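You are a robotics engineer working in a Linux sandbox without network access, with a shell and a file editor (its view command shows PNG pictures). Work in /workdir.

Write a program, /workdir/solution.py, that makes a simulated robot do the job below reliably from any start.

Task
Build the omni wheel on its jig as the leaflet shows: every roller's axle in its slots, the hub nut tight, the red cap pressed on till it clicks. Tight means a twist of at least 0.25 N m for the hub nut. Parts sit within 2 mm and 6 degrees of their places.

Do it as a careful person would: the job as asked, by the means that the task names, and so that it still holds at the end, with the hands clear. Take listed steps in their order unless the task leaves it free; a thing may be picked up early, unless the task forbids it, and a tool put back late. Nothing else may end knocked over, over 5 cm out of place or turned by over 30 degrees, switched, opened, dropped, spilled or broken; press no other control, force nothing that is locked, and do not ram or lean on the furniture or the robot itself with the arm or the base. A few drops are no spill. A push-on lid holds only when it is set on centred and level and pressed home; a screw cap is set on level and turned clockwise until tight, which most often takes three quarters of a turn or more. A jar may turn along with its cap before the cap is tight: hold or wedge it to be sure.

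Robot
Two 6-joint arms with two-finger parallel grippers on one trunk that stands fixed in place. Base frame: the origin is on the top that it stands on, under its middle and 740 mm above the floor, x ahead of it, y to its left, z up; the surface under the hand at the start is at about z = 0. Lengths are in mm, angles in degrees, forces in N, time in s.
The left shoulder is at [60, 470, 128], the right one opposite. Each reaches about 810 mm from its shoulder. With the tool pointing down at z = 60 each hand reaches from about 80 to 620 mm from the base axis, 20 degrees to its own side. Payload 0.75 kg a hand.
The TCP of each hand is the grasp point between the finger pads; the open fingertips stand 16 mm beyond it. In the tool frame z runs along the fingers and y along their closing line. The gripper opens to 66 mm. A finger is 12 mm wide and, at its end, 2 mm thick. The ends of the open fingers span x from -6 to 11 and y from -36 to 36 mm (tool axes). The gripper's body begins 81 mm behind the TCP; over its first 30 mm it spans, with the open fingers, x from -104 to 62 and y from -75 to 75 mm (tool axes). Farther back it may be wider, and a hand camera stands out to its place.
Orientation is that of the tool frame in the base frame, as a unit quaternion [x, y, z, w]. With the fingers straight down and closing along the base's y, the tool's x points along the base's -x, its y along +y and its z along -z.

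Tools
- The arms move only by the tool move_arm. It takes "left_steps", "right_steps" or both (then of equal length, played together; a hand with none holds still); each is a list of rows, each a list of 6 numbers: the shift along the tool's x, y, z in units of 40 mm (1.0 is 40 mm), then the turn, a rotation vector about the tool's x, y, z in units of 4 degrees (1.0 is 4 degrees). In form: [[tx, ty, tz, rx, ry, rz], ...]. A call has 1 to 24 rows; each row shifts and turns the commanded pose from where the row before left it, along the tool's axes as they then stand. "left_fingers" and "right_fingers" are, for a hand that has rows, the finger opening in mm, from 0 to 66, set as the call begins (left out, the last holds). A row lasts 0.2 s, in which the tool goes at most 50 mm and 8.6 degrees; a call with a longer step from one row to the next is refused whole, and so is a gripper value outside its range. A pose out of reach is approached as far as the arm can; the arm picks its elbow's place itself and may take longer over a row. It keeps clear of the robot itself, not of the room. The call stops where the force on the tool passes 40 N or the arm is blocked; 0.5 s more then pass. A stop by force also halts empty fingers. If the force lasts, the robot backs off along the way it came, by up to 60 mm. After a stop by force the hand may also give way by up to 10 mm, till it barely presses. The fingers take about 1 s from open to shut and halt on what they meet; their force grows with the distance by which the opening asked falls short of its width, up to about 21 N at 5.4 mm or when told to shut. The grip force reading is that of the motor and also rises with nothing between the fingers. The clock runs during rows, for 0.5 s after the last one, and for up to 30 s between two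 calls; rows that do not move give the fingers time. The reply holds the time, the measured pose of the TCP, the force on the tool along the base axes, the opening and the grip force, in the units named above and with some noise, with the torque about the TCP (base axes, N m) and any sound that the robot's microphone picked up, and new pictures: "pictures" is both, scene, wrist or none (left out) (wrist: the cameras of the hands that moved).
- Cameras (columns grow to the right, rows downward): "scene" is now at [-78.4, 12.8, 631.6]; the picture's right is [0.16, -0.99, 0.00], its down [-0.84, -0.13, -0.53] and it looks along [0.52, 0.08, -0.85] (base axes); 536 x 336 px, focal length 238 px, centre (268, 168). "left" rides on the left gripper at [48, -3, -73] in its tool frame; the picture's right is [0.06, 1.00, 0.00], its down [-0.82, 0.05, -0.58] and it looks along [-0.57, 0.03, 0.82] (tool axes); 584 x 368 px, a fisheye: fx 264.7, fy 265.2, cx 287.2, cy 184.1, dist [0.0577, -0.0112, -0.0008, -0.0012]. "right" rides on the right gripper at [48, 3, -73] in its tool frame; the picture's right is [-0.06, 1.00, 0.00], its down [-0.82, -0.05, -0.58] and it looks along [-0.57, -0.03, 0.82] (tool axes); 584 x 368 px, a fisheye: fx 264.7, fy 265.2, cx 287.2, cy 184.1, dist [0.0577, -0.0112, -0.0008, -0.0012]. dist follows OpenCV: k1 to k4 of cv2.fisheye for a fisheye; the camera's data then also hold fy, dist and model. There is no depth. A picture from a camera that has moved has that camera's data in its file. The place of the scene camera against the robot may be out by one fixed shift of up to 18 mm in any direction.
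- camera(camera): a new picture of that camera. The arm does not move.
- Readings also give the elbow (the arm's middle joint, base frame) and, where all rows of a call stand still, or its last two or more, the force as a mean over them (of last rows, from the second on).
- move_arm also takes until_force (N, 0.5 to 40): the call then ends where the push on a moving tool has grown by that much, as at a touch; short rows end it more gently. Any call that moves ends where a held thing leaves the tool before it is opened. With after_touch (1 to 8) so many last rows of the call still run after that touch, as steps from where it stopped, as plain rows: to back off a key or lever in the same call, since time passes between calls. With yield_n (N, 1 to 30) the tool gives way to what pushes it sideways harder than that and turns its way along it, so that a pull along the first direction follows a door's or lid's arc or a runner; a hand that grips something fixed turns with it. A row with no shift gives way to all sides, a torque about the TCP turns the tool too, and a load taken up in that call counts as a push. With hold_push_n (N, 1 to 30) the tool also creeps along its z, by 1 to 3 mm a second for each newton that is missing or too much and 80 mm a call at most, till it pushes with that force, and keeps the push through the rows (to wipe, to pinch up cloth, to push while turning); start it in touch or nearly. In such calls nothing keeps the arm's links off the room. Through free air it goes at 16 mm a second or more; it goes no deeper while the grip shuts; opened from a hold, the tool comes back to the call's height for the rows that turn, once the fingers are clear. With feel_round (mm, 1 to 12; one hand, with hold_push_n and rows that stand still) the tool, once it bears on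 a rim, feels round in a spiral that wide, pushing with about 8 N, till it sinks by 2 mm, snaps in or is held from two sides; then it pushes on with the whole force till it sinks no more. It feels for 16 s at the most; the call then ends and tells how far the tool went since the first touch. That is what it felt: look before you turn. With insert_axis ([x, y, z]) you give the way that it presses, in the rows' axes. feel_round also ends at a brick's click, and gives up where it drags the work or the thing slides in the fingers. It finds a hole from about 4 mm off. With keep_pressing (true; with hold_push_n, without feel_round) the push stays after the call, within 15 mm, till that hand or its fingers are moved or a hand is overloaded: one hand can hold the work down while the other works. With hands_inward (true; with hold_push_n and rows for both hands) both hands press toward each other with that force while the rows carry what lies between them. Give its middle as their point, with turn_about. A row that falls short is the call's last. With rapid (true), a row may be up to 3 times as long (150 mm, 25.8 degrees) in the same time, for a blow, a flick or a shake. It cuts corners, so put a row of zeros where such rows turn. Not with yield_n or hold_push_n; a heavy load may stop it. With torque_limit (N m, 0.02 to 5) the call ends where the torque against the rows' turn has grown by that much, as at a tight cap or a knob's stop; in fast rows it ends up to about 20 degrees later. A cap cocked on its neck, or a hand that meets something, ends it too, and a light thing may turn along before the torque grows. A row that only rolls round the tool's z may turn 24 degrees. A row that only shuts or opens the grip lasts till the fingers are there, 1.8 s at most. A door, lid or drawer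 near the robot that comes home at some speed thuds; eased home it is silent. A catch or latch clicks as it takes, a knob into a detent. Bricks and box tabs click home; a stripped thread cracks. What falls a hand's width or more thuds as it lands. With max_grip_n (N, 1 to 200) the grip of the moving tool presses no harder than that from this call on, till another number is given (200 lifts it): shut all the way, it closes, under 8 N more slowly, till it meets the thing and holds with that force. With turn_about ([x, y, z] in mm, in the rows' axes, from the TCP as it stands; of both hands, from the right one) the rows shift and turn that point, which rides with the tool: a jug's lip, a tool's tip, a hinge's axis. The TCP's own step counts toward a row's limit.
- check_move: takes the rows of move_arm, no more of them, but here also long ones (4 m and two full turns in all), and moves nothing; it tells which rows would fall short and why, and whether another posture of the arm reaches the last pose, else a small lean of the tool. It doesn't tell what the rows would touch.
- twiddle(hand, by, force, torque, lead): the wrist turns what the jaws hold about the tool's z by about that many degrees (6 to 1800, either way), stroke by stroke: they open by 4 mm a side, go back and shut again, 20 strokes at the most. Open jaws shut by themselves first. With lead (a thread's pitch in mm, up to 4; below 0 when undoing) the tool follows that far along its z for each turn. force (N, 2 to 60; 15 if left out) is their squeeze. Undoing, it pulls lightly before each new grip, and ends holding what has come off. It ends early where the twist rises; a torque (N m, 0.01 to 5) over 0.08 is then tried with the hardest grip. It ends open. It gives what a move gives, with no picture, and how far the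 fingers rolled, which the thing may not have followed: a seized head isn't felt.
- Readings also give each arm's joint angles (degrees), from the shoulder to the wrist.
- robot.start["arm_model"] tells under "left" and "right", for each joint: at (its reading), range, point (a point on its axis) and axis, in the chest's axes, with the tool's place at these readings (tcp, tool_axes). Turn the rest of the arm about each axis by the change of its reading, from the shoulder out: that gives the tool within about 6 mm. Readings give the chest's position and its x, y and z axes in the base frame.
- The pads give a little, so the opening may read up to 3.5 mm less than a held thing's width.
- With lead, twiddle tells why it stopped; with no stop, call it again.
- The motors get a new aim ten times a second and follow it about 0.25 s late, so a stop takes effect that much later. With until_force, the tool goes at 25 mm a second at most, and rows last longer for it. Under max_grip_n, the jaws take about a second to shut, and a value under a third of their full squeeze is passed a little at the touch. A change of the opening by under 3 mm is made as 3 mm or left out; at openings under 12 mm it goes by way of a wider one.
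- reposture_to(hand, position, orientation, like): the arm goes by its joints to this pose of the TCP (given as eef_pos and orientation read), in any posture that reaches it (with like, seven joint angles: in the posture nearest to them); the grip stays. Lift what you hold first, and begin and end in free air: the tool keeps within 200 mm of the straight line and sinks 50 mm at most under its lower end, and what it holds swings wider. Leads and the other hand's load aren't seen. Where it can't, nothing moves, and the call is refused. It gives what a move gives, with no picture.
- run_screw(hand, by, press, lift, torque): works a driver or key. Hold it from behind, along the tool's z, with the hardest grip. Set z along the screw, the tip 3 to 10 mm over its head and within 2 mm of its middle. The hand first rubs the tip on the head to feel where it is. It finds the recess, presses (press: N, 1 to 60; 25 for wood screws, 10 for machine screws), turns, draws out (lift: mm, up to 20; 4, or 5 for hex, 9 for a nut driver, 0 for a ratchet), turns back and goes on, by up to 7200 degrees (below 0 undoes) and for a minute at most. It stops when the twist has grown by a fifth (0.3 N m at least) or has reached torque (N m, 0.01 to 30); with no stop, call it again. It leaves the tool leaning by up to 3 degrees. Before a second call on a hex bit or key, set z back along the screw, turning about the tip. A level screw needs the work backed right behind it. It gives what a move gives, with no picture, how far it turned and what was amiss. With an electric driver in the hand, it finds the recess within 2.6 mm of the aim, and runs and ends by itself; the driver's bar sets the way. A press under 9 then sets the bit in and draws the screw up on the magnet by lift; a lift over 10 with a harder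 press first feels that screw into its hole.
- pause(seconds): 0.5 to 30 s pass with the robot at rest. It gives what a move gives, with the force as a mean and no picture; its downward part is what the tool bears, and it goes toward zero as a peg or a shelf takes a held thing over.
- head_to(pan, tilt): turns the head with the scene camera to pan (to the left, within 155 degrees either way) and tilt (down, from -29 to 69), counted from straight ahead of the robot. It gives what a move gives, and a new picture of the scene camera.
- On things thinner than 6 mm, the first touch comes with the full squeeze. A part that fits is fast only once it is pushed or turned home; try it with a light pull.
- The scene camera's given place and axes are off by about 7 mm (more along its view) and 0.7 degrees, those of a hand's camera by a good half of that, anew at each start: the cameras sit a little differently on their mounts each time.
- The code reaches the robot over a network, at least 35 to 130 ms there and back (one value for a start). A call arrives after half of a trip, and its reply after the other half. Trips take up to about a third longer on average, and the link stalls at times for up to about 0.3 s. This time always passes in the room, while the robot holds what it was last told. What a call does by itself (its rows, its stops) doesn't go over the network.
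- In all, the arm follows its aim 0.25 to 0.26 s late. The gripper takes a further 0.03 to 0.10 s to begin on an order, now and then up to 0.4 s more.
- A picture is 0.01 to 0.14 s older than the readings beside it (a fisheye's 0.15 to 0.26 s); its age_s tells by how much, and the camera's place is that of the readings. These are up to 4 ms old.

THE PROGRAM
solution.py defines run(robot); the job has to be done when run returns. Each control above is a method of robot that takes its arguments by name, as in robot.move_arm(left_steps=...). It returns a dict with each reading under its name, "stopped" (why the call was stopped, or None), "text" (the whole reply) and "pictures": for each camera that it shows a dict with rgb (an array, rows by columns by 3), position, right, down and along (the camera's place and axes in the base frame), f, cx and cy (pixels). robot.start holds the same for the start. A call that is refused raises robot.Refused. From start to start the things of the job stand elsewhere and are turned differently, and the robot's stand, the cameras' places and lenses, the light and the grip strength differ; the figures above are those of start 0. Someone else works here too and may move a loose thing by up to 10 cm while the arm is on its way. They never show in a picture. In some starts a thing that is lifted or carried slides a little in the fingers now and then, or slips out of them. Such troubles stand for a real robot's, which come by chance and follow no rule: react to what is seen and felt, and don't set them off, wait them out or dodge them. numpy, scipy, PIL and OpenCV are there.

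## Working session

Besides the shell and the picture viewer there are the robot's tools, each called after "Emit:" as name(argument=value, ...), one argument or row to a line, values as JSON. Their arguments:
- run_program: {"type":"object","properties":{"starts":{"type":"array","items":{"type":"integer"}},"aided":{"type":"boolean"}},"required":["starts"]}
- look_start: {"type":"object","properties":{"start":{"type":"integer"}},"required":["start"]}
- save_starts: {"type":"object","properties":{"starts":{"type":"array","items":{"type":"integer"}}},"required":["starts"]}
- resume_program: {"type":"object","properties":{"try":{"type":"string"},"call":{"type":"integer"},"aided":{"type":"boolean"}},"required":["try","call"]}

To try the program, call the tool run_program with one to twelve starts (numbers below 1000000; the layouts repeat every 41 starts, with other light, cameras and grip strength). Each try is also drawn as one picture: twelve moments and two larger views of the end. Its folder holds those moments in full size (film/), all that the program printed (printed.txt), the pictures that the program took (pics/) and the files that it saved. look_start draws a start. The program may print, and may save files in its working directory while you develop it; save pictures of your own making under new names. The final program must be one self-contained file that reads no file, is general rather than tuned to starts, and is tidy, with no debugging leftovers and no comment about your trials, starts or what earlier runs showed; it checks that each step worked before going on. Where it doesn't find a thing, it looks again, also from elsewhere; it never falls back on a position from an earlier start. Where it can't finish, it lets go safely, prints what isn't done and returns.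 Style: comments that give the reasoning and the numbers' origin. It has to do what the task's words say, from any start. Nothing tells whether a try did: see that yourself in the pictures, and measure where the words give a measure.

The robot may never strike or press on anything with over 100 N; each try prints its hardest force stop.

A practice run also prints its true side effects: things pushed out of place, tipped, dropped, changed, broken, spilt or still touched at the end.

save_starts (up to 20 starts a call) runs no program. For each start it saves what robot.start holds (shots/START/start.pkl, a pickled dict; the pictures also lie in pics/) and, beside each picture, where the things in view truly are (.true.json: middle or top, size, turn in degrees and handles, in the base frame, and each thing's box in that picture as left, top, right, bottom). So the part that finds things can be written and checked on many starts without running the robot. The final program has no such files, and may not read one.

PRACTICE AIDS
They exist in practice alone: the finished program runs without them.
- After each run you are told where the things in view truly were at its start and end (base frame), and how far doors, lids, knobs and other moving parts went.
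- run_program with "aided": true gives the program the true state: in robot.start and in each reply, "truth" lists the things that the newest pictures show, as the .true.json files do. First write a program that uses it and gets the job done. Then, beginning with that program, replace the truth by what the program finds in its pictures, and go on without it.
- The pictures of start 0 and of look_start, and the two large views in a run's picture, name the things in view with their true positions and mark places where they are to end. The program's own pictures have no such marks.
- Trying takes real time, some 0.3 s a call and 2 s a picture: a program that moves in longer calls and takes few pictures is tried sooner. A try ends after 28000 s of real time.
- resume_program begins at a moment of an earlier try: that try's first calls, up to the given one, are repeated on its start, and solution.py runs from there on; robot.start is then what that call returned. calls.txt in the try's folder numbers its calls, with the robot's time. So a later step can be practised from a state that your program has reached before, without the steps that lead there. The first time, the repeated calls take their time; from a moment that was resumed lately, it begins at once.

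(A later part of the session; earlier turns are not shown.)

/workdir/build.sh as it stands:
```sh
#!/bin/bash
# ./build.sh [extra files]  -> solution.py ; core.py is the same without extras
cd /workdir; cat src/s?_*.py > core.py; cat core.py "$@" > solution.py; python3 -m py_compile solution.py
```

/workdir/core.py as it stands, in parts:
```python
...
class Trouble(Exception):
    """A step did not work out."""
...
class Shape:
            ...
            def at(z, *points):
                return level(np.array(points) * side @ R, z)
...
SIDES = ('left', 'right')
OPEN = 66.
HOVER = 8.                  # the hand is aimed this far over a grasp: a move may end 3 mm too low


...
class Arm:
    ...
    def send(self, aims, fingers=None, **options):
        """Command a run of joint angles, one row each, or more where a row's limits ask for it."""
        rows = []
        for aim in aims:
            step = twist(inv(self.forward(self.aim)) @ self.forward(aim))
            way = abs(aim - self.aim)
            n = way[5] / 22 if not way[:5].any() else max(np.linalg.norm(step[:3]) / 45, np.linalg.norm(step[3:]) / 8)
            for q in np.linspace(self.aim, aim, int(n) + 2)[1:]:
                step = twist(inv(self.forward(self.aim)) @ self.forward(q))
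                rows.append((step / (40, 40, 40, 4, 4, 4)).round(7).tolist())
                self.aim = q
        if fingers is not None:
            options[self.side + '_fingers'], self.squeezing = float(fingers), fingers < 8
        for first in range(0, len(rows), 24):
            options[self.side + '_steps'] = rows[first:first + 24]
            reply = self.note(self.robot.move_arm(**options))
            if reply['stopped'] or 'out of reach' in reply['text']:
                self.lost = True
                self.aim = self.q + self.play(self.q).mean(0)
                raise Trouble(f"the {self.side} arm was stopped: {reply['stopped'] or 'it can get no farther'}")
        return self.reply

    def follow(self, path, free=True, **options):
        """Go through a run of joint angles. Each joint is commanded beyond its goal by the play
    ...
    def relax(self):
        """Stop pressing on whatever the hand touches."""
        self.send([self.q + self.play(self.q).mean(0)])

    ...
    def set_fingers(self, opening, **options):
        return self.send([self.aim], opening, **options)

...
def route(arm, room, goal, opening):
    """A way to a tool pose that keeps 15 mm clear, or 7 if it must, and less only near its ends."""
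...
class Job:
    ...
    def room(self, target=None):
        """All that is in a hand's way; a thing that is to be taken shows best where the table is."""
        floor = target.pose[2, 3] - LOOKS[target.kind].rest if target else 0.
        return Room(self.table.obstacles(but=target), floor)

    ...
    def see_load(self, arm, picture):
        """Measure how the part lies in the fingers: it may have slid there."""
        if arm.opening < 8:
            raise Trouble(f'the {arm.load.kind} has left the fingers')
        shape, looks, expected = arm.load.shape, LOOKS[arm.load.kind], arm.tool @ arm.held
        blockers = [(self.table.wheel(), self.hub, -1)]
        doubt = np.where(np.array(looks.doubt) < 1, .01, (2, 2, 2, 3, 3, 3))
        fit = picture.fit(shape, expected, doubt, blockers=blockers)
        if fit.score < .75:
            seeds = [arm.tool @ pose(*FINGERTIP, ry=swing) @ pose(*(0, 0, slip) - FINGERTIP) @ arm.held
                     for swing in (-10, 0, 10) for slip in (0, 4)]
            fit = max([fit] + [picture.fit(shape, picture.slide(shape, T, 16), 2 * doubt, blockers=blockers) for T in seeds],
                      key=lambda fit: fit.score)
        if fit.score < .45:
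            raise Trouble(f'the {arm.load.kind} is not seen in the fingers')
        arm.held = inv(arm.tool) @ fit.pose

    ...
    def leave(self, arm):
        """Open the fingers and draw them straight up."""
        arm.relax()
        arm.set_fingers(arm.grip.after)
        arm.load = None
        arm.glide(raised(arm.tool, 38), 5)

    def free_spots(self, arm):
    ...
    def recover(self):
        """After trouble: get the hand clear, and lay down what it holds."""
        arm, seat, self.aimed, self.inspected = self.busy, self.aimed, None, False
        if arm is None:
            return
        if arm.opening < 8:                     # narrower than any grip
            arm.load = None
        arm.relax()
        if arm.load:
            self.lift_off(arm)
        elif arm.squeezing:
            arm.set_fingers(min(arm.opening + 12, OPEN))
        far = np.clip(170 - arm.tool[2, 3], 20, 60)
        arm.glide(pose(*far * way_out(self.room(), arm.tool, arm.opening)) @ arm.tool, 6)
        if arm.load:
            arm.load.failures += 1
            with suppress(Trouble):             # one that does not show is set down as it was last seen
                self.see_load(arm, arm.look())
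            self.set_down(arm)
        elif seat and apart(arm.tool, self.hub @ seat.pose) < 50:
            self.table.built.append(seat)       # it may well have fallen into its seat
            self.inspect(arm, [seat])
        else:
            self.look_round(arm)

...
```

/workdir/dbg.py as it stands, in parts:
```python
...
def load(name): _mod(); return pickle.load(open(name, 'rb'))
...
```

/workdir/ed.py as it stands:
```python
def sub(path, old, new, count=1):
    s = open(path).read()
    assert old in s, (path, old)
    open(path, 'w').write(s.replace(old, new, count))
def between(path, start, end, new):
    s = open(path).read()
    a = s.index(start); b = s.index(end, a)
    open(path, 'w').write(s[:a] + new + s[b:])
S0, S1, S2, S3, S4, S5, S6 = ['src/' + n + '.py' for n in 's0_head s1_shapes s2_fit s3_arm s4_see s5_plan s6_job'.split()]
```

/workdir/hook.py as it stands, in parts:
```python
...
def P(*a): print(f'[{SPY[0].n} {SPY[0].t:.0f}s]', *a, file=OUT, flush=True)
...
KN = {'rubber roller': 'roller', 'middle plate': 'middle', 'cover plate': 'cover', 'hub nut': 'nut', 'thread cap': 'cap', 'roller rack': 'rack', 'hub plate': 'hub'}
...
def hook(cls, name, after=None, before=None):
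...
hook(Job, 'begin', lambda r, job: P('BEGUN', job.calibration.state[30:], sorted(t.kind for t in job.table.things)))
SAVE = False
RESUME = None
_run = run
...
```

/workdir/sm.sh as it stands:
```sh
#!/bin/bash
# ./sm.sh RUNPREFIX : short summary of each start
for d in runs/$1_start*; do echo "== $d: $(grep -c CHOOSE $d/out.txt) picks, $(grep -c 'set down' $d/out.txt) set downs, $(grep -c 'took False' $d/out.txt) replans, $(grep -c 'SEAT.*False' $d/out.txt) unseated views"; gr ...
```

```bash
cd /workdir; ./sm.sh 033 | grep -v -E "END cpu|is built"; grep -h "twists" runs/033_start*/out.txt | awk '{print}' | grep -v "0\.0[0-9]\], q6" | tail -30 | cut -c1-170
```

```text
== runs/033_start11: 15 picks, 0 set downs, 1 replans, 0 unseated views
[212 370s] SEARCH middle
[655 1002s]    pressed False [0.4, -2.6, 21.8] ([300.0, 50.0, 114.0], 87.0, 2)
[685 1035s]    pressed True [6.4, -4.9, 23.7] ([300.0, 50.0, 113.0], 81.0, 3)
== runs/033_start14: 15 picks, 1 set downs, 0 replans, 0 unseated views
[704 1058s]    pressed True [0.0, 1.0, 23.0] ([300.0, 0.0, 113.0], -86.0, 0)
== runs/033_start17: 17 picks, 1 set downs, 1 replans, 0 unseated views
[228 389s] SAY   [228] STOP stopped in row 8 (left hand): the held thing left the tool; the commanded pose is now the measured one
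[228 389s] SAY the left arm was stopped: stopped in row 8 (left hand): the held thing left the tool; the commanded pose is now the measured one
[247 420s] SEARCH middle
[518 855s] SAY   [518] STOP stopped in row 6 (right hand): the held thing left the tool; the commanded pose is now the measured one
[518 855s] SAY the right arm was stopped: stopped in row 6 (right hand): the held thing left the tool; the commanded pose is now the measured one
[785 1175s]    pressed True [4.8, -9.9, 26.1] ([300.0, 0.0, 113.0], -111.0, 2)
== runs/033_start21: 15 picks, 1 set downs, 0 replans, 0 unseated views
[682 1030s]    pressed False [6.2, -5.8, 26.7] ([300.0, 0.0, 114.0], 42.0, 2)
[720 1071s]    pressed True [1.4, -1.1, 21.0] ([300.0, 0.0, 114.0], 45.0, 2)
== runs/033_start24: 15 picks, 0 set downs, 1 replans, 0 unseated views
[338 576s] SEARCH roller
[664 1009s]    pressed False [1.7, -4.8, 19.7] ([250.0, 50.0, 115.0], 57.0, 3)
[693 1042s]    pressed True [2.3, -4.5, 22.9] ([250.0, 50.0, 113.0], 56.0, 2)
== runs/033_start26: 14 picks, 0 set downs, 0 replans, 0 unseated views
[655 1004s]    pressed True [4.5, -10.0, 15.7] ([300.0, 0.0, 114.0], 97.0, 2)
== runs/033_start28: 16 picks, 2 set downs, 0 replans, 1 unseated views
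[721 1109s]    pressed False [3.8, -6.0, 20.9] ([300.0, 100.0, 115.0], -40.0, 2)
[749 1143s]    pressed True [1.0, -0.4, 24.6] ([300.0, 100.0, 113.0], -35.0, 2)
== runs/033_start6: 18 picks, 3 set downs, 1 replans, 2 unseated views
[242 422s] SEARCH middle
[744 1159s]    pressed False [2.5, -4.9, 20.9] ([300.0, 100.0, 114.0], 100.0, 2)
[773 1193s]    pressed True [-1.4, 0.9, 28.0] ([300.0, 100.0, 113.0], 101.0, 1)
== runs/033_start81: 15 picks, 0 set downs, 1 replans, 1 unseated views
[394 710s] SEARCH cover
[669 1083s]    pressed False [4.1, -9.5, 35.2] ([300.0, 0.0, 114.0], -47.0, 5)
[710 1137s]    pressed True [2.3, 0.4, 29.1] ([300.0, 0.0, 113.0], -47.0, 2)
== runs/033_start9: 16 picks, 1 set downs, 1 replans, 1 unseated views
[703 1063s]    pressed True [2.4, 6.5, 22.4] ([250.0, -50.0, 113.0], 71.0, 2)
[497 865s]    twists 2 [0.0, 0.04] [0.0, 0.04] q6 160
[508 883s]    twists 2 [0.0, 0.02] [0.0, 0.02] q6 160
[516 897s]    twists 2 [0.05, 0.06] [0.05, 0.06] q6 160
[535 919s]    twists 16 [0.01, 0.05, 0.09] [0.0, 0.03, 0.02, 0.07, 0.05, 0.02, 0.07, 0.06, 0.07] q6 162
[597 977s]    twists 55 [0.0, 0.01, 0.06] [0.05, 0.04, 0.01, 0.08, 0.06, 0.07, 0.05, 0.08, 0.09] q6 158
[666 1041s]    twists 66 [0.01, 0.0, 0.03] [0.19, 0.17, 0.24, 0.25, 0.32, 0.41, 0.06, 0.14, 0.02] q6 161
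[680 1059s]    twists 6 [0.02, 0.01, 0.23] [0.02, 0.01, 0.23, 0.25, 0.32, 0.47] q6 -146
[540 923s]    twists 2 [0.01, 0.0] [0.01, 0.0] q6 160
[549 938s]    twists 2 [0.0, 0.02] [0.0, 0.02] q6 160
[560 956s]    twists 2 [0.01, 0.04] [0.01, 0.04] q6 160
[571 973s]    twists 2 [0.01, 0.01] [0.01, 0.01] q6 160
[578 986s]    twists 2 [0.0, 0.07] [0.0, 0.07] q6 159
[635 1042s]    twists 48 [0.01, 0.02, 0.04] [0.11, 0.03, 0.07, 0.02, 0.03, 0.08, 0.11, 0.05, 0.03] q6 163
[697 1100s]    twists 58 [0.01, 0.0, 0.08] [0.1, 0.06, 0.04, 0.04, 0.16, 0.26, 0.32, 0.32, 0.18] q6 159
[704 1109s]    twists 4 [0.01, 0.03, 0.38] [0.01, 0.03, 0.38, 0.45] q6 -151
[472 847s]    twists 2 [0.01, 0.09] [0.01, 0.09] q6 160
[482 863s]    twists 2 [0.01, 0.05] [0.01, 0.05] q6 160
[490 877s]    twists 2 [0.03, 0.03] [0.03, 0.03] q6 160
[497 890s]    twists 2 [0.01, 0.01] [0.01, 0.01] q6 160
[505 904s]    twists 4 [0.02, 0.01, 0.06] [0.02, 0.01, 0.06, 0.09] q6 162
[556 954s]    twists 46 [0.03, 0.02, 0.06] [0.05, 0.04, 0.05, 0.04, 0.05, 0.08, 0.07, 0.03, 0.05] q6 162
[608 1004s]    twists 48 [0.0, 0.01, 0.06] [0.09, 0.04, 0.05, 0.05, 0.12, 0.27, 0.34, 0.42, 0.45] q6 107
[500 841s]    twists 2 [0.02, 0.05] [0.02, 0.05] q6 160
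[509 856s]    twists 2 [0.01, 0.03] [0.01, 0.03] q6 160
[520 873s]    twists 2 [0.02, 0.01] [0.02, 0.01] q6 160
[525 884s]    twists 2 [0.03, 0.04] [0.03, 0.04] q6 160
[540 904s]    twists 6 [0.03, 0.09, 0.05] [0.03, 0.09, 0.05, 0.08, 0.06, 0.04] q6 159
[595 953s]    twists 51 [0.01, 0.04, 0.07] [0.02, 0.07, 0.04, 0.05, 0.02, 0.08, 0.05, 0.09, 0.03] q6 158
[653 1004s]    twists 55 [0.01, 0.02, 0.02] [0.05, 0.06, 0.07, 0.06, 0.04, 0.03, 0.05, 0.14, 0.36] q6 158
[664 1016s]    twists 7 [0.05, 0.01, 0.19] [0.05, 0.01, 0.19, 0.29, 0.4, 0.41, 0.49] q6 -143
```

```bash
cd /workdir && for f in runs/0[1-3][0-9]_start*/out.txt; do awk -v f=$f '/CHOOSE/{k=$4} /SAY the (left|right) arm was stopped.*left the tool|SAY the .* has left the fingers|SAY the .* not seen in the fingers/{print f, $1, $2, k, $4,$5,$6,$7,$8,$9,$10,$11,$12}' $f; done | cut -c1-140; ls runs | wc -l
```

```text
runs/025_start18/out.txt [244 425s] middle the left arm was stopped: stopped in row 3
runs/027_start75/out.txt [477 785s] nut the right arm was stopped: stopped in row 5
runs/028_start49/out.txt [263 436s] middle the left arm was stopped: stopped in row 12
runs/028_start73/out.txt [433 725s] nut the right arm was stopped: stopped in row 6
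runs/028_start74/out.txt [244 411s] middle the left arm was stopped: stopped in row 5
runs/028_start77/out.txt [218 374s] middle the left arm was stopped: stopped in row 6
runs/033_start17/out.txt [228 389s] middle the left arm was stopped: stopped in row 8
runs/033_start17/out.txt [518 855s] nut the right arm was stopped: stopped in row 6
81
```

```bash
cd /workdir && grep -c "left the tool" runs/0[1-3][0-9]_start*/out.txt | grep -v ":0"; for f in runs/02[5-8]_start*/out.txt runs/033*/out.txt; do grep -H -E "SAY" $f | grep -v "is built" | cut -c1-190; done | grep -v "start46\|028_start81" | head -70
```

```text
runs/025_start18/out.txt:2
runs/027_start75/out.txt:2
runs/028_start49/out.txt:2
runs/028_start73/out.txt:2
runs/028_start74/out.txt:2
runs/028_start77/out.txt:2
runs/033_start17/out.txt:4
runs/025_start18/out.txt:[244 425s] SAY   [244] STOP stopped in row 3 (left hand): the held thing left the tool; the commanded pose is now the measured one
runs/025_start18/out.txt:[244 425s] SAY the left arm was stopped: stopped in row 3 (left hand): the held thing left the tool; the commanded pose is now the measured one
runs/025_start18/out.txt:[287 513s] SAY   [287] STOP stopped in row 5 (left hand): the force on the tool passed its limit at 40 N (the readings are from after the stop); the commanded pose i
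runs/025_start18/out.txt:[287 513s] SAY the left arm was stopped: stopped in row 5 (left hand): the force on the tool passed its limit at 40 N (the readings are from after the stop); the com
runs/025_start18/out.txt:[302 543s] SAY a roller is not in its seat
runs/025_start18/out.txt:[321 576s] SAY   [321] STOP stopped in row 11 (left hand): the force on the tool passed its limit at 40 N (the readings are from after the stop); the commanded pose 
runs/025_start18/out.txt:[321 576s] SAY the left arm was stopped: stopped in row 11 (left hand): the force on the tool passed its limit at 40 N (the readings are from after the stop); the co
runs/025_start18/out.txt:[353 627s] SAY   [353] STOP stopped in row 3 (left hand): the force on the tool passed its limit at 41 N (the readings are from after the stop); the commanded pose i
runs/025_start18/out.txt:[353 627s] SAY the left arm was stopped: stopped in row 3 (left hand): the force on the tool passed its limit at 41 N (the readings are from after the stop); the com
runs/025_start18/out.txt:[383 682s] SAY   [383] STOP stopped in row 18 (right hand): the force on the tool passed its limit at 44 N (the readings are from after the stop); the commanded pose
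runs/025_start18/out.txt:[383 682s] SAY the right arm was stopped: stopped in row 18 (right hand): the force on the tool passed its limit at 44 N (the readings are from after the stop); the 
runs/025_start18/out.txt:[406 719s] SAY   [406] STOP stopped in row 12 (right hand): the force on the tool passed its limit at 52 N (the readings are from after the stop); the commanded pose
runs/025_start18/out.txt:[406 719s] SAY the right arm was stopped: stopped in row 12 (right hand): the force on the tool passed its limit at 52 N (the readings are from after the stop); the 
runs/025_start18/out.txt:[424 753s] SAY no cap can be reached
runs/025_start18/out.txt:[430 763s] SAY no cap can be reached
runs/025_start18/out.txt:[435 775s] SAY Not done: the lower rollers, the middle plate, the upper rollers, the cover plate, the hub nut, the red cap, tightening the nut, pressing the cap home
runs/025_start2/out.txt:[189 322s] SAY no roller can be reached
runs/025_start2/out.txt:[195 331s] SAY no roller can be reached
runs/025_start2/out.txt:[201 340s] SAY no roller can be reached
runs/025_start2/out.txt:[207 348s] SAY no roller can be reached
runs/025_start2/out.txt:[213 357s] SAY no roller can be reached
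runs/025_start2/out.txt:[219 365s] SAY no roller can be reached
runs/025_start2/out.txt:[225 374s] SAY no roller can be reached
runs/025_start2/out.txt:[231 383s] SAY no roller can be reached
runs/025_start2/out.txt:[237 391s] SAY no roller can be reached
runs/025_start2/out.txt:[242 403s] SAY Not done: the middle plate, the upper rollers, the cover plate, the hub nut, the red cap, tightening the nut, pressing the cap home
runs/025_start3/out.txt:[404 652s] SAY no roller can be reached
runs/025_start3/out.txt:[414 668s] SAY no roller can be reached
runs/025_start3/out.txt:[422 680s] SAY no roller can be reached
runs/025_start3/out.txt:[428 688s] SAY no roller can be reached
runs/025_start3/out.txt:[434 698s] SAY no roller can be reached
runs/025_start3/out.txt:[440 707s] SAY no roller can be reached
runs/025_start3/out.txt:[446 716s] SAY no roller can be reached
runs/025_start3/out.txt:[456 732s] SAY no roller can be reached
runs/025_start3/out.txt:[466 747s] SAY no roller can be reached
runs/025_start3/out.txt:[471 757s] SAY Not done: the upper rollers, the cover plate, the hub nut, the red cap, tightening the nut, pressing the cap home
runs/027_start49/out.txt:[55 122s] SAY there is no room for the nut
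runs/027_start49/out.txt:[77 158s] SAY there is no room for the cap
runs/027_start49/out.txt:[80 162s] SAY there is no room for the cap
runs/027_start49/out.txt:[83 166s] SAY there is no room for the cap
runs/027_start49/out.txt:[86 168s] SAY there is no room for the cap
runs/027_start49/out.txt:[89 170s] SAY there is no room for the cap
runs/027_start49/out.txt:[92 173s] SAY there is no room for the cap
runs/027_start49/out.txt:[95 175s] SAY there is no room for the cap
runs/027_start49/out.txt:[98 177s] SAY there is no room for the cap
runs/027_start49/out.txt:[101 179s] SAY there is no room for the cap
runs/027_start49/out.txt:[104 182s] SAY there is no room for the cap
runs/027_start49/out.txt:[107 184s] SAY there is no room for the cap
runs/027_start49/out.txt:[109 190s] SAY Not done: the lower rollers, the middle plate, the upper rollers, the cover plate, the hub nut, the red cap, tightening the nut, pressing the cap home
runs/027_start57/out.txt:[54 126s] SAY there is no room for the cap
runs/027_start57/out.txt:[57 130s] SAY there is no room for the cap
runs/027_start57/out.txt:[60 134s] SAY there is no room for the cap
runs/027_start57/out.txt:[63 137s] SAY there is no room for the cap
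runs/027_start57/out.txt:[66 139s] SAY there is no room for the cap
runs/027_start57/out.txt:[69 141s] SAY there is no room for the cap
runs/027_start57/out.txt:[72 143s] SAY there is no room for the cap
runs/027_start57/out.txt:[75 146s] SAY there is no room for the cap
runs/027_start57/out.txt:[78 148s] SAY there is no room for the cap
runs/027_start57/out.txt:[81 150s] SAY there is no room for the cap
runs/027_start57/out.txt:[84 152s] SAY there is no room for the cap
runs/027_start57/out.txt:[87 154s] SAY there is no room for the cap
runs/027_start57/out.txt:[88 160s] SAY Not done: the lower rollers, the middle plate, the upper rollers, the cover plate, the hub nut, the red cap, tightening the nut, pressing the cap home
runs/027_start64/out.txt:[416 672s] SAY a roller is not in its seat
runs/027_start75/out.txt:[477 785s] SAY   [477] STOP stopped in row 5 (right hand): the held thing left the tool; the commanded pose is now the measured one
runs/027_start75/out.txt:[477 785s] SAY the right arm was stopped: stopped in row 5 (right hand): the held thing left the tool; the commanded pose is now the measured one
runs/028_start49/out.txt:[263 436s] SAY   [263] STOP stopped in row 12 (left hand): the held thing left the tool; the commanded pose is now the measured one
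runs/028_start49/out.txt:[263 436s] SAY the left arm was stopped: stopped in row 12 (left hand): the held thing left the tool; the commanded pose is now the measured one
runs/028_start53/out.txt:[699 1051s] SAY the cap does not click
runs/028_start57/out.txt:[180 309s] SAY the fingers have not got the roller
runs/028_start73/out.txt:[433 725s] SAY   [433] STOP stopped in row 6 (right hand): the held thing left the tool; the commanded pose is now the measured one
```

```bash
cd /workdir && for r in 028_start49 028_start74 028_start77 033_start17 028_start73 027_start75; do echo "== $r"; grep -n -B7 -A12 "SAY the .* arm was stopped" runs/$r/out.txt | grep -E "CHOOSE|spot|stopped:|SEARCH|build|held " | cut -c1-150; done
```

```text
== 028_start49
141-[251 415s] CHOOSE middle left [323.03 368.19   0.18  35.64] grip 0 cost 0.05 lean 0 of 1 cpu 0.1
144-[262 433s]    held 42.0 0.83 579 [-0.29 -0.08  0.33 -0.01  0.02 -0.01] 
146-[262 433s]  build [ 0.  0. 47.] cost 0.07 q [-58.7   42.29  63.11  -1.56  76.14 -24.86]
147-[263 436s] SAY   [263] STOP stopped in row 12 (left hand): the held thing left the tool; the commanded pose is now the measured one
148:[263 436s] SAY the left arm was stopped: stopped in row 12 (left hand): the held thing left the tool; the commanded pose is now the measured one
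149-[267 440s]    spot +middle[256. 281.] 
157-[270 446s] CHOOSE middle left [255.81 281.3   13.42   5.59] grip 0 cost 0.54 lean 12 of 1 cpu 0.1
160-[281 464s]    held 42.8 0.84 571 [-0.22 -0.04  0.79  0.05  0.45  0.09] 
== 028_start74
124-[231 388s] CHOOSE middle left [239.64 473.56   0.44  21.63] grip 0 cost 0.04 lean 0 of 1 cpu 0.0
127-[243 408s]    held 41.8 0.84 592 [-0.55 -0.27 -0.12  0.   -0.04  0.1 ] 
129-[243 408s]  build [ 0.  0. 47.] cost 0.03 q [-54.91  31.65  80.02  -2.72  67.84 -88.27]
130-[244 411s] SAY   [244] STOP stopped in row 5 (left hand): the held thing left the tool; the commanded pose is now the measured one
131:[244 411s] SAY the left arm was stopped: stopped in row 5 (left hand): the held thing left the tool; the commanded pose is now the measured one
132-[248 416s]    spot +middle[254. 449.] 
140-[251 422s] CHOOSE middle left [253.68 448.73   1.53  13.6 ] grip 0 cost 0.04 lean 0 of 1 cpu 0.0
143-[263 442s]    held 43.7 0.86 581 [-0.39 -0.23  0.28  0.02  0.14  0.02] 
== 028_start77
119-[207 354s] CHOOSE middle left [288.21 434.83   0.81  32.7 ] grip 0 cost 0.08 lean 0 of 1 cpu 0.1
122-[218 374s] SAY   [218] STOP stopped in row 6 (left hand): the held thing left the tool; the commanded pose is now the measured one
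123:[218 374s] SAY the left arm was stopped: stopped in row 6 (left hand): the held thing left the tool; the commanded pose is now the measured one
124-[222 379s]    spot +middle[287. 435.] 
132-[225 385s] CHOOSE middle left [287.35 435.47  -0.08  30.51] grip 0 cost 0.08 lean 0 of 1 cpu 0.0
135-[235 402s]    held 43.2 0.81 525 [-0.17 -0.3  -0.13 -0.06  0.19  0.13] 
== 033_start17
124-[216 367s] CHOOSE middle left [209.81 339.21   0.67   6.78] grip 0 cost 0.08 lean 1 of 1 cpu 0.1
127-[228 389s] SAY   [228] STOP stopped in row 8 (left hand): the held thing left the tool; the commanded pose is now the measured one
128:[228 389s] SAY the left arm was stopped: stopped in row 8 (left hand): the held thing left the tool; the commanded pose is now the measured one
138-[242 414s] CHOOSE middle left [160.  20.   0.   0.] grip 0 cost 0.01 lean 0 of 1 cpu 0.1
139-[246 420s]    spot -middle[160.  20.] d3
295-[510 840s] CHOOSE nut right [ 422.29 -278.62   -2.16   -0.01] grip 0 cost 0.09 lean 2 of 1 cpu 0.1
298-[518 855s] SAY   [518] STOP stopped in row 6 (right hand): the held thing left the tool; the commanded pose is now the measured one
299:[518 855s] SAY the right arm was stopped: stopped in row 6 (right hand): the held thing left the tool; the commanded pose is now the measured one
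300-[522 860s]    spot +nut[ 421. -277.] 
301-[522 860s] CHOOSE nut right [ 421.43 -277.35   -2.69    0.  ] grip 0 cost 0.06 lean 1 of 1 cpu 0.1
304-[534 876s]    held 36.4 0.79 123 [ 0.42 -0.1   0.69  0.14  0.09 -0.  ] 
306-[534 876s]  build [  0.    0.  101.8] cost 0.39 q [  62.54   47.69   44.93    0.85   88.51 -136.15]
307-[536 881s]    held 36.4 0.82 123 [-0.01 -0.11 -0.04 -0.25  0.16  0.  ] 
309-[538 883s]    held 36.4 0.86 123 [-0.12  0.09  0.32  0.24  0.03  0.  ] 
== 028_start73
259-[423 706s] CHOOSE nut right [ 333.21 -266.25   -3.64   -0.01] grip 0 cost 0.06 lean 1 of 1 cpu 0.1
262-[433 725s] SAY   [433] STOP stopped in row 6 (right hand): the held thing left the tool; the commanded pose is now the measured one
263:[433 725s] SAY the right arm was stopped: stopped in row 6 (right hand): the held thing left the tool; the commanded pose is now the measured one
264-[437 730s]    spot +nut[ 340. -272.] 
265-[437 730s] CHOOSE nut right [ 340.33 -271.73   -2.23    0.  ] grip 0 cost 0.08 lean 2 of 1 cpu 0.1
268-[450 748s]    held 36.0 0.8 123 [-0.31 -0.31  0.91  0.18  0.83 -0.  ] 
270-[450 748s]  build [  0.    0.  101.8] cost 0.59 q [  61.36   48.36   43.75    3.4    89.98 -113.63]
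271-[452 753s]    held 36.0 0.8 123 [-0.07 -0.02  0.2  -0.16 -0.08 -0.  ] 
273-[454 756s]    held 36.0 0.81 123 [-0.02  0.14  0.01  0.45  0.06  0.  ] 
== 027_start75
265-[465 766s] CHOOSE nut right [ 501.19 -312.34   -3.22   -0.02] grip 0 cost 0.03 lean 1 of 1 cpu 0.1
268-[476 783s]    held 36.8 0.73 128 [ 0.87  0.09 -1.11  1.05 -2.11  0.08] 
270-[476 783s]  build [  0.    0.  101.8] cost 0.32 q [ 60.33  46.46  46.62   4.26  87.59 143.6 ]
271-[477 785s] SAY   [477] STOP stopped in row 5 (right hand): the held thing left the tool; the commanded pose is now the measured one
272:[477 785s] SAY the right arm was stopped: stopped in row 5 (right hand): the held thing left the tool; the commanded pose is now the measured one
273-[481 790s] SEARCH nut
274-[491 805s]    spot +nut[ 459. -248.] 
275-[491 805s] CHOOSE nut right [ 459.03 -247.53   -2.01   -0.  ] grip 0 cost 0.08 lean 0 of 1 cpu 0.1
278-[501 820s]    held 36.7 0.69 127 [-0.94 -0.11  0.99  0.59  5.96  0.05] d6
280-[501 820s]  build [  0.    0.  101.8] cost 0.25 q [62.75 44.96 49.81 -1.87 82.5  46.89]
281-[503 824s]    held 36.7 0.78 127 [ 0.12  0.01  0.03  1.3  -0.88  0.  ] 
283-[505 827s]    held 36.7 0.78 126 [ 0.2   0.05 -0.38  0.56 -0.62  0.  ] 
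```

```bash
cd /workdir && sed -n 124,160p runs/033_start17/out.txt | cut -c1-170; sed -n 147,165p runs/028_start49/out.txt | cut -c1-170; ls runs/033_start17/*.jpg
```

```text
[216 367s] CHOOSE middle left [209.81 339.21   0.67   6.78] grip 0 cost 0.08 lean 1 of 1 cpu 0.1
[224 382s]    settle 2 [0.15 0.53 0.41] [ 0.28  0.53 -0.  ]
[226 385s]    sink left 0.8 [-0.4, 0.2, -0.9]
[228 389s] SAY   [228] STOP stopped in row 8 (left hand): the held thing left the tool; the commanded pose is now the measured one
[228 389s] SAY the left arm was stopped: stopped in row 8 (left hand): the held thing left the tool; the commanded pose is now the measured one
[236 406s]    sink left -1.6 [-1.7, 5.5, -1.7]
[240 411s]  set down [160.  20.   0.   0.   0.   0.]
[240 411s] INSPECT roller 5
[242 414s]    wheel l 0.8 539 [ 0.06 -0.22 -0.46  0.02  0.1  -0.07] yaw 181.5 
[242 414s]   SEAT roller True 0.96 110 [-0.67  0.26  1.71  0.   -0.19 -0.07] ([260.0, -31.0, 44.0], -53.0, 8)
[242 414s]   SEAT roller True 0.96 114 [-0.14  0.79  1.83 -0.    1.62 -0.36] ([318.0, -48.0, 44.0], 20.0, 22)
[242 414s]   SEAT roller True 0.91 83 [ 0.07  1.66  1.89  0.   -0.21  0.04] ([351.0, 1.0, 44.0], 91.0, 6)
[242 414s]   SEAT roller True 0.94 93 [ 1.11  0.69  1.65 -0.   -1.63  0.71] ([314.0, 49.0, 44.0], 164.0, 18)
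[242 414s]   SEAT roller True 0.86 105 [0.5  0.27 1.31 0.   1.09 0.08] ([258.0, 29.0, 44.0], -125.0, 85)
[242 414s] CHOOSE middle left [160.  20.   0.   0.] grip 0 cost 0.01 lean 0 of 1 cpu 0.1
[246 420s]    spot -middle[160.  20.] d3
[247 420s]  took False 56.0
[247 420s] SEARCH middle
[249 425s]    spot +middle[210. 343.] 
[255 438s] CHOOSE middle left [210.75 341.59  -0.66   5.11] grip 0 cost 0.05 lean 0 of 1 cpu 0.1
[261 453s]    settle 0 [ 0.13 -0.03 -0.13] [0.07 0.2  0.21]
[263 456s]    sink left 0.2 [0.7, -1.0, -0.4]
[266 460s]    held 41.7 0.87 589 [-0.13 -0.09  0.36 -0.05  0.01  0.02] 
[266 460s]  took True 41.7
[266 460s]  build [ 0.  0. 47.] cost 0.12 q [-61.32  49.22  51.01  -0.65  80.36 -99.36]
[269 468s]    held 41.7 0.86 589 [ 0.02 -0.    0.   -0.03 -0.03  0.01] 
[269 468s]    wheel l 0.81 57 NONE yaw 181.5 d4
[271 471s]    held 41.7 0.86 589 [-0.   -0.   -0.01 -0.   -0.   -0.02] 
[271 471s]    wheel l 0.21 44 NONE yaw 181.5 d5
[275 476s]    settle 4 [-0.42  0.16 -0.53] [ 0.   -0.25 -0.03]
[277 479s]    sink left 0.7 [0.2, -0.3, -0.8]
[285 491s]    lowered [-0.13  0.17  1.31  0.04 -0.09  0.13] [5.2, -7.1, -1.1]
[289 496s]    wheel l 0.81 129 [-0.1   0.03 -0.09  0.05  0.16 -0.1 ] yaw 181.7 
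[289 496s]   SEAT middle True 0.88 671 [ 0.43 -0.01  1.1  -0.02 -0.19 -0.06] ([300.0, 0.0, 65.0], 128.0, 0)
[289 496s] CHOOSE roller left [523.08 301.22  13.21  90.72] grip 0 cost 0.09 lean 2 of 5 cpu 1.3
[294 507s]    settle 0 [-0.69 -0.56 -0.03] [0.09 0.17 0.12]
[296 510s]    sink left -1.5 [0.5, 0.1, -1.4]
[263 436s] SAY   [263] STOP stopped in row 12 (left hand): the held thing left the tool; the commanded pose is now the measured one
[263 436s] SAY the left arm was stopped: stopped in row 12 (left hand): the held thing left the tool; the commanded pose is now the measured one
[267 440s]    spot +middle[256. 281.] 
[267 440s] INSPECT roller 5
[270 446s]    wheel l 0.8 526 [-0.1   0.08  0.02  0.07  0.06 -0.01] yaw 182.3 
[270 446s]   SEAT roller True 0.92 119 [ 0.7   0.15  0.17  0.   -2.5   0.17] ([261.0, 18.0, 44.0], 129.0, 17)
[270 446s]   SEAT roller True 0.95 114 [-0.33  0.85  2.04 -0.    1.85 -0.5 ] ([319.0, 3.0, 44.0], 21.0, 23)
[270 446s]   SEAT roller True 0.97 90 [ 0.63  1.44  1.59  0.    0.16 -0.18] ([351.0, 53.0, 44.0], 92.0, 7)
[270 446s]   SEAT roller True 0.93 97 [ 1.29  0.4   0.44 -0.    0.8  -0.84] ([313.0, 99.0, 44.0], -16.0, 4)
[270 446s]   SEAT roller True 0.94 105 [ 1.2   0.24  1.47 -0.   -1.36 -0.33] ([257.0, 77.0, 44.0], 56.0, 18)
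[270 446s] CHOOSE middle left [255.81 281.3   13.42   5.59] grip 0 cost 0.54 lean 12 of 1 cpu 0.1
[275 456s]    settle 0 [ 0.05 -0.18 -0.  ] [ 0.18  0.09 -0.09]
[278 461s]    sink left 0.3 [-0.1, -0.5, -2.1]
[281 464s]    held 42.8 0.84 571 [-0.22 -0.04  0.79  0.05  0.45  0.09] 
[281 464s]  took True 42.8
[281 464s]  build [ 0.  0. 47.] cost 0.04 q [-58.19  40.17  66.69  -1.33  74.8  -96.49]
[283 470s]    held 42.8 0.85 571 [-0.04 -0.    0.03 -0.01  0.    0.01] 
[283 470s]    wheel l 0.74 70 NONE yaw 182.3 d2
[285 472s]    held 42.8 0.85 571 [ 0.   -0.01 -0.    0.02  0.01 -0.01] 
runs/033_start17/d001.jpg
runs/033_start17/d002.jpg
runs/033_start17/d003.jpg
runs/033_start17/d004.jpg
runs/033_start17/d005.jpg
runs/033_start17/d006.jpg
runs/033_start17/d007.jpg
```

```bash
cd /workdir && cat > e.py <<'EOF'
from ed import *
sub(S6, '''        if arm.opening < 8:                     # narrower than any grip
            arm.load = None
        arm.relax()
        if arm.load:
''', '''        arm.relax()
        if arm.load and arm.set_fingers(0)[arm.side + '_grip_width'] < EMPTY:
            arm.load = None
        if arm.load:
''')
sub(S6, "if arm.opening < 8:\n            raise", "if arm.opening < EMPTY:\n            raise")
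sub(S3, "float(fingers), fingers < 8", "float(fingers), fingers < EMPTY")
sub(S3, '''OPEN = 66.
''', '''OPEN = 66.
EMPTY = 8.                  # an opening narrower than any grip
''')
sub('hook.py', "SAVE = False\n", '''DROPS = {}
RNG = np.random.default_rng()
_travel = Job.travel
def travel(job, arm, goal, fingers=None):
    k = arm.load and arm.load.kind
    if k and DROPS.get(k, 0) > 0 and job.aimed is not None and (k != 'roller' or RNG.random() < .3):
        DROPS[k] -= 1
        path = route(arm, job.room(), goal, arm.opening); f = RNG.uniform(.05, .8); n = max(1, int(f * len(path)))
        arm.follow(path[:n], free=False); at = (arm.tool @ arm.held)[:3, 3]
        arm.follow(path[n:n + 2], free=False, fingers=min(OPEN, arm.opening + 9)); arm.set_fingers(0)
        P('SAY DROP', k, round(f, 2), at.round())
        raise Trouble('dropped')
    return _travel(job, arm, goal, fingers)
Job.travel = travel
def _rec(r, job):
    P('SAY truth', [(KN[t['name']], t['centre'], t['tilt']) for t in SPY[0].truth if t['name'] in KN and KN[t['name']] in ('middle', 'cover', 'nut', 'cap') and (t['tilt'] > 3 or 22 < t['centre'][2] < 60)])
hook(Job, 'recover', _rec)
SAVE = False
''')
EOF
python3 e.py; grep -n "truth" dbg.py | head; sed -i "s/^DROPS = .*/DROPS = dict(middle=2, cover=2, nut=2, cap=1, roller=2)/" hook.py; ./build.sh dbg.py hook.py
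```

```text
8:    def __init__(s, robot): s.r = robot; s.start = robot.start; s.Refused = robot.Refused; s.n = 0; s.truth = robot.start.get('truth', []); s.t = 0; LOG.append(('start', {}, {k: v for k, v in robot.start.items() if k != 'pictures'}))
13:            if r.get('truth'): s.truth = r['truth']
```

Emit:
run_program(
  starts=[29,30,35,37,38,39],
  aided=true,
)

```text
start 29: the program ran to its end; ended at 1830 s after 988 calls; force stops 0; side effects: none; picture: runs/034_start29/film.png
truly, at the start (base frame, mm): rubber roller middle [79.0, 268.0, 12.0], turned -20.0 degrees; rubber roller middle [286.0, 356.0, 12.0], turned 4.0 degrees; rubber roller middle [229.0, 463.0, 12.0], turned 112.0 degrees; rubber roller middle [110.0, 53.0, 12.0], turned 102.0 degrees; rubber roller middle [451.0, 90.0, 12.0], turned 87.0 degrees; rubber roller middle [146.0, -68.0, 12.0], turned -135.0 degrees; rubber roller middle [410.0, -1.0, 12.0], turned -98.0 degrees; rubber roller middle [430.0, 187.0, 12.0], turned 154.0 degrees; rubber roller middle [233.0, 2.0, 12.0], turned 165.0 degrees; rubber roller middle [427.0, -175.0, 12.0], turned 170.0 degrees; middle plate middle [385.0, 457.0, 18.0], turned -87.0 degrees; cover plate middle [267.0, -260.0, 9.0], turned -116.0 degrees; hub nut middle [539.0, -224.0, 6.0], turned 129.0 degrees; thread cap middle [604.0, 340.0, 7.0], turned -74.0 degrees; hub plate middle [298.0, 100.0, 66.0], turned -90.0 degrees; roller rack middle [340.0, -70.0, 10.0], turned -90.0 degrees
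truly, at the end (base frame, mm): rubber roller middle [313.0, 51.0, 44.0], turned 16.0 degrees; rubber roller middle [318.0, 148.0, 44.0], turned -20.0 degrees; rubber roller middle [229.0, 463.0, 12.0], turned 112.0 degrees; rubber roller middle [110.0, 53.0, 12.0], turned 102.0 degrees; rubber roller middle [351.0, 98.0, 44.0], turned 88.0 degrees; rubber roller middle [260.0, 132.0, 44.0], turned -128.0 degrees; rubber roller middle [170.0, 363.0, 12.0], turned 150.0 degrees; rubber roller middle [258.0, 72.0, 44.0], turned 124.0 degrees; rubber roller middle [234.0, -21.0, 19.0], turned -108.0 degrees; rubber roller middle [427.0, -175.0, 12.0], turned 170.0 degrees; middle plate middle [252.0, 272.0, 38.0], turned -154.0 degrees; cover plate middle [267.0, -260.0, 9.0], turned -116.0 degrees; hub nut middle [539.0, -224.0, 6.0], turned 129.0 degrees; roller rack middle [341.0, 270.0, 10.0], turned -90.0 degrees; hub plate middle [298.0, 100.0, 66.0], turned -92.0 degrees

start 30: the program ran to its end; ended at 1928 s after 973 calls; force stops 0; side effects: none; picture: runs/034_start30/film.png
truly, at the start (base frame, mm): rubber roller middle [181.0, 345.0, 12.0], turned -178.0 degrees; rubber roller middle [327.0, 360.0, 12.0], turned -29.0 degrees; rubber roller middle [464.0, 209.0, 12.0], turned 76.0 degrees; rubber roller middle [410.0, 338.0, 12.0], turned 29.0 degrees; rubber roller middle [432.0, 91.0, 12.0], turned 119.0 degrees; rubber roller middle [104.0, 57.0, 12.0], turned 173.0 degrees; rubber roller middle [357.0, -10.0, 12.0], turned 123.0 degrees; rubber roller middle [450.0, -227.0, 12.0], turned 135.0 degrees; rubber roller middle [165.0, -123.0, 12.0], turned -115.0 degrees; rubber roller middle [423.0, 26.0, 12.0],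 turned 25.0 degrees; middle plate middle [316.0, 484.0, 18.0], turned 88.0 degrees; cover plate middle [324.0, -242.0, 9.0], turned -91.0 degrees; hub nut middle [542.0, -195.0, 6.0], turned -143.0 degrees; thread cap middle [44.0, 154.0, 7.0], turned -101.0 degrees; hub plate middle [298.0, 100.0, 66.0], turned -90.0 degrees; roller rack middle [324.0, 255.0, 10.0], turned -91.0 degrees
truly, at the end (base frame, mm): rubber roller middle [181.0, 333.0, 12.0], turned -176.0 degrees; rubber roller middle [327.0, 360.0, 12.0], turned -29.0 degrees; rubber roller middle [464.0, 209.0, 12.0], turned 76.0 degrees; rubber roller middle [260.0, 131.0, 44.0], turned 53.0 degrees; rubber roller middle [351.0, 100.0, 44.0], turned 89.0 degrees; rubber roller middle [259.0, 70.0, 44.0], turned -55.0 degrees; rubber roller middle [316.0, 148.0, 44.0], turned -18.0 degrees; rubber roller middle [450.0, -227.0, 12.0], turned 135.0 degrees; rubber roller middle [165.0, -123.0, 12.0], turned -115.0 degrees; rubber roller middle [315.0, 51.0, 44.0], turned 18.0 degrees; middle plate middle [238.0, 364.0, 30.0], turned 80.0 degrees; cover plate middle [324.0, -242.0, 9.0], turned -91.0 degrees; hub nut middle [542.0, -195.0, 6.0], turned -143.0 degrees; thread cap middle [44.0, 154.0, 7.0], turned -101.0 degrees; roller rack middle [324.0, 255.0, 10.0], turned -91.0 degrees; hub plate middle [298.0, 100.0, 66.0], turned -91.0 degrees

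start 35: the program ran to its end; ended at 1853 s after 978 calls; force stops 0; side effects: none; picture: runs/034_start35/film.png
truly, at the start (base frame, mm): rubber roller middle [259.0, 238.0, 12.0], turned 50.0 degrees; rubber roller middle [445.0, -62.0, 12.0], turned 159.0 degrees; rubber roller middle [509.0, 307.0, 12.0], turned 27.0 degrees; rubber roller middle [78.0, 116.0, 12.0], turned -129.0 degrees; rubber roller middle [467.0, 162.0, 15.0], turned -171.0 degrees; rubber roller middle [191.0, -2.0, 12.0], turned 99.0 degrees; rubber roller middle [314.0, -313.0, 12.0], turned 92.0 degrees; rubber roller middle [117.0, 47.0, 12.0], turned 37.0 degrees; rubber roller middle [467.0, 76.0, 12.0], turned -123.0 degrees; rubber roller middle [445.0, -263.0, 12.0], turned 77.0 degrees; middle plate middle [244.0, 387.0, 18.0], turned -137.0 degrees; cover plate middle [190.0, -329.0, 9.0], turned 135.0 degrees; hub nut middle [439.0, 4.0, 6.0], turned -47.0 degrees; thread cap middle [329.0, 87.0, 7.0], turned -8.0 degrees; hub plate middle [298.0, 0.0, 66.0], turned -90.0 degrees; roller rack middle [340.0, -170.0, 10.0], turned -90.0 degrees
truly, at the end (base frame, mm): rubber roller middle [243.0, 248.0, 12.0], turned 50.0 degrees; rubber roller middle [314.0, -49.0, 44.0], turned -163.0 degrees; rubber roller middle [509.0, 307.0, 12.0], turned 27.0 degrees; rubber roller middle [351.0, -1.0, 44.0], turned -91.0 degrees; rubber roller middle [467.0, 162.0, 15.0], turned -171.0 degrees; rubber roller middle [316.0, 48.0, 44.0], turned 162.0 degrees; rubber roller middle [314.0, -313.0, 12.0], turned 92.0 degrees; rubber roller middle [258.0, -29.0, 44.0], turned -55.0 degrees; rubber roller middle [259.0, 31.0, 44.0], turned -127.0 degrees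; rubber roller middle [445.0, -263.0, 12.0], turned 77.0 degrees; middle plate middle [284.0, 245.0, 32.0], turned -144.0 degrees; cover plate middle [190.0, -329.0, 9.0], turned 135.0 degrees; hub nut middle [439.0, 4.0, 6.0], turned -47.0 degrees; thread cap middle [118.0, -23.0, 7.0], turned -47.0 degrees; roller rack middle [340.0, 170.0, 10.0], turned -90.0 degrees; roller rack middle [340.0, -170.0, 10.0], turned -90.0 degrees

start 37: the program ran to its end; ended at 1427 s after 689 calls; force stops 0; side effects: none; picture: runs/034_start37/film.png
truly, at the start (base frame, mm): rubber roller middle [558.0, 330.0, 12.0], turned 31.0 degrees; rubber roller middle [162.0, 221.0, 12.0], turned -151.0 degrees; rubber roller middle [183.0, 89.0, 12.0], turned 177.0 degrees; rubber roller middle [75.0, 205.0, 12.0], turned 42.0 degrees; rubber roller middle [484.0, 257.0, 12.0], turned 105.0 degrees; rubber roller middle [164.0, -90.0, 12.0], turned -9.0 degrees; rubber roller middle [503.0, -268.0, 12.0], turned -33.0 degrees; rubber roller middle [209.0, -271.0, 12.0], turned 99.0 degrees; rubber roller middle [142.0, -7.0, 12.0], turned -103.0 degrees; rubber roller middle [422.0, -24.0, 12.0], turned -113.0 degrees; middle plate middle [302.0, 307.0, 18.0], turned -84.0 degrees; cover plate middle [378.0, -393.0, 9.0], turned 176.0 degrees; hub nut middle [100.0, -287.0, 6.0], turned -27.0 degrees; thread cap middle [327.0, 429.0, 7.0], turned -103.0 degrees; hub plate middle [298.0, 0.0, 66.0], turned -90.0 degrees; roller rack middle [340.0, 170.0, 10.0], turned -90.0 degrees
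truly, at the end (base frame, mm): rubber roller middle [558.0, 330.0, 12.0], turned 31.0 degrees; rubber roller middle [162.0, 221.0, 12.0], turned -151.0 degrees; rubber roller middle [314.0, 49.0, 44.0], turned 164.0 degrees; rubber roller middle [75.0, 205.0, 12.0], turned 42.0 degrees; rubber roller middle [484.0, 257.0, 12.0], turned 105.0 degrees; rubber roller middle [260.0, -31.0, 44.0], turned -52.0 degrees; rubber roller middle [503.0, -268.0, 12.0], turned -33.0 degrees; rubber roller middle [317.0, -48.0, 44.0], turned -160.0 degrees; rubber roller middle [258.0, 29.0, 44.0], turned -124.0 degrees; rubber roller middle [351.0, 2.0, 44.0], turned -88.0 degrees; middle plate middle [312.0, 121.0, 35.0], turned -111.0 degrees; cover plate middle [378.0, -393.0, 9.0], turned 176.0 degrees; hub nut middle [100.0, -287.0, 6.0], turned -27.0 degrees; roller rack middle [340.0, 170.0, 10.0], turned -90.0 degrees; roller rack middle [340.0, -170.0, 10.0], turned -90.0 degrees

start 38: the program ran to its end; ended at 1786 s after 937 calls; force stops 0; side effects: none; picture: runs/034_start38/film.png
truly, at the start (base frame, mm): rubber roller middle [380.0, 110.0, 12.0], turned 65.0 degrees; rubber roller middle [292.0, 271.0, 12.0], turned -48.0 degrees; rubber roller middle [158.0, 120.0, 12.0], turned 28.0 degrees; rubber roller middle [421.0, 374.0, 12.0], turned -48.0 degrees; rubber roller middle [450.0, 110.0, 12.0], turned 132.0 degrees; rubber roller middle [110.0, -278.0, 12.0], turned 57.0 degrees; rubber roller middle [400.0, -70.0, 12.0], turned -173.0 degrees; rubber roller middle [513.0, -322.0, 12.0], turned 138.0 degrees; rubber roller middle [261.0, -399.0, 12.0], turned -132.0 degrees; rubber roller middle [409.0, -6.0, 12.0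], turned -164.0 degrees; middle plate middle [246.0, 419.0, 18.0], turned -12.0 degrees; cover plate middle [322.0, -294.0, 9.0], turned -1.0 degrees; hub nut middle [104.0, -29.0, 6.0], turned 172.0 degrees; thread cap middle [110.0, 180.0, 7.0], turned -88.0 degrees; hub plate middle [298.0, 0.0, 66.0], turned -90.0 degrees; roller rack middle [340.0, -170.0, 10.0], turned -90.0 degrees
truly, at the end (base frame, mm): rubber roller middle [317.0, 48.0, 44.0], turned -21.0 degrees; rubber roller middle [275.0, 285.0, 12.0], turned -15.0 degrees; rubber roller middle [257.0, -28.0, 44.0], turned 123.0 degrees; rubber roller middle [421.0, 374.0, 12.0], turned -48.0 degrees; rubber roller middle [351.0, -2.0, 44.0], turned 88.0 degrees; rubber roller middle [110.0, -278.0, 12.0], turned 57.0 degrees; rubber roller middle [314.0, -49.0, 44.0], turned -165.0 degrees; rubber roller middle [513.0, -322.0, 12.0], turned 138.0 degrees; rubber roller middle [261.0, -399.0, 12.0], turned -132.0 degrees; rubber roller middle [261.0, 32.0, 44.0], turned -129.0 degrees; middle plate middle [335.0, 256.0, 29.0], turned -22.0 degrees; cover plate middle [322.0, -294.0, 9.0], turned -1.0 degrees; hub nut middle [104.0, -29.0, 6.0], turned 172.0 degrees; thread cap middle [110.0, 180.0, 7.0], turned -88.0 degrees; roller rack middle [340.0, 170.0, 10.0], turned -90.0 degrees; roller rack middle [340.0, -170.0, 10.0], turned -90.0 degrees

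start 39: the program ran to its end; ended at 1481 s after 759 calls; force stops 0; side effects: none; picture: runs/034_start39/film.png
truly, at the start (base frame, mm): rubber roller middle [408.0, 36.0, 12.0], turned -8.0 degrees; rubber roller middle [397.0, 256.0, 12.0], turned -50.0 degrees; rubber roller middle [163.0, 97.0, 12.0], turned 33.0 degrees; rubber roller middle [539.0, 342.0, 12.0], turned 38.0 degrees; rubber roller middle [179.0, 17.0, 12.0], turned -143.0 degrees; rubber roller middle [416.0, -84.0, 12.0], turned -63.0 degrees; rubber roller middle [115.0, -122.0, 16.0], turned 163.0 degrees; rubber roller middle [470.0, -273.0, 12.0], turned -5.0 degrees; rubber roller middle [397.0, -292.0, 12.0], turned -150.0 degrees; rubber roller middle [413.0, 91.0, 12.0], turned 147.0 degrees; middle plate middle [273.0, 394.0, 18.0], turned -32.0 degrees; cover plate middle [100.0, -287.0, 9.0], turned 171.0 degrees; hub nut middle [310.0, -361.0, 6.0], turned 35.0 degrees; thread cap middle [148.0, 213.0, 7.0], turned -67.0 degrees; hub plate middle [298.0, 0.0, 66.0], turned -90.0 degrees; roller rack middle [340.0, 170.0, 10.0], turned -90.0 degrees
truly, at the end (base frame, mm): rubber roller middle [315.0, 49.0, 44.0], turned -17.0 degrees; rubber roller middle [285.0, 285.0, 0.0], turned 91.0 degrees; rubber roller middle [351.0, 0.0, 44.0], turned 91.0 degrees; rubber roller middle [284.0, 49.0, 71.0], turned 19.0 degrees; rubber roller middle [317.0, -48.0, 44.0], turned -162.0 degrees; rubber roller middle [259.0, -30.0, 44.0], turned -54.0 degrees; rubber roller middle [341.0, 31.0, 71.0], turned -53.0 degrees; rubber roller middle [285.0, -48.0, 71.0], turned -17.0 degrees; rubber roller middle [342.0, -30.0, 71.0], turned -125.0 degrees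; rubber roller middle [258.0, 30.0, 44.0], turned 54.0 degrees; middle plate middle [300.0, 0.0, 65.0], turned -17.0 degrees; cover plate middle [210.0, -76.0, 43.0], turned 108.0 degrees; hub nut middle [310.0, -361.0, 6.0], turned 35.0 degrees; thread cap middle [148.0, 213.0, 7.0], turned -67.0 degrees; roller rack middle [340.0, 170.0, 10.0], turned -90.0 degrees; roller rack middle [215.0, -132.0, 10.0], turned -94.0 degrees
```

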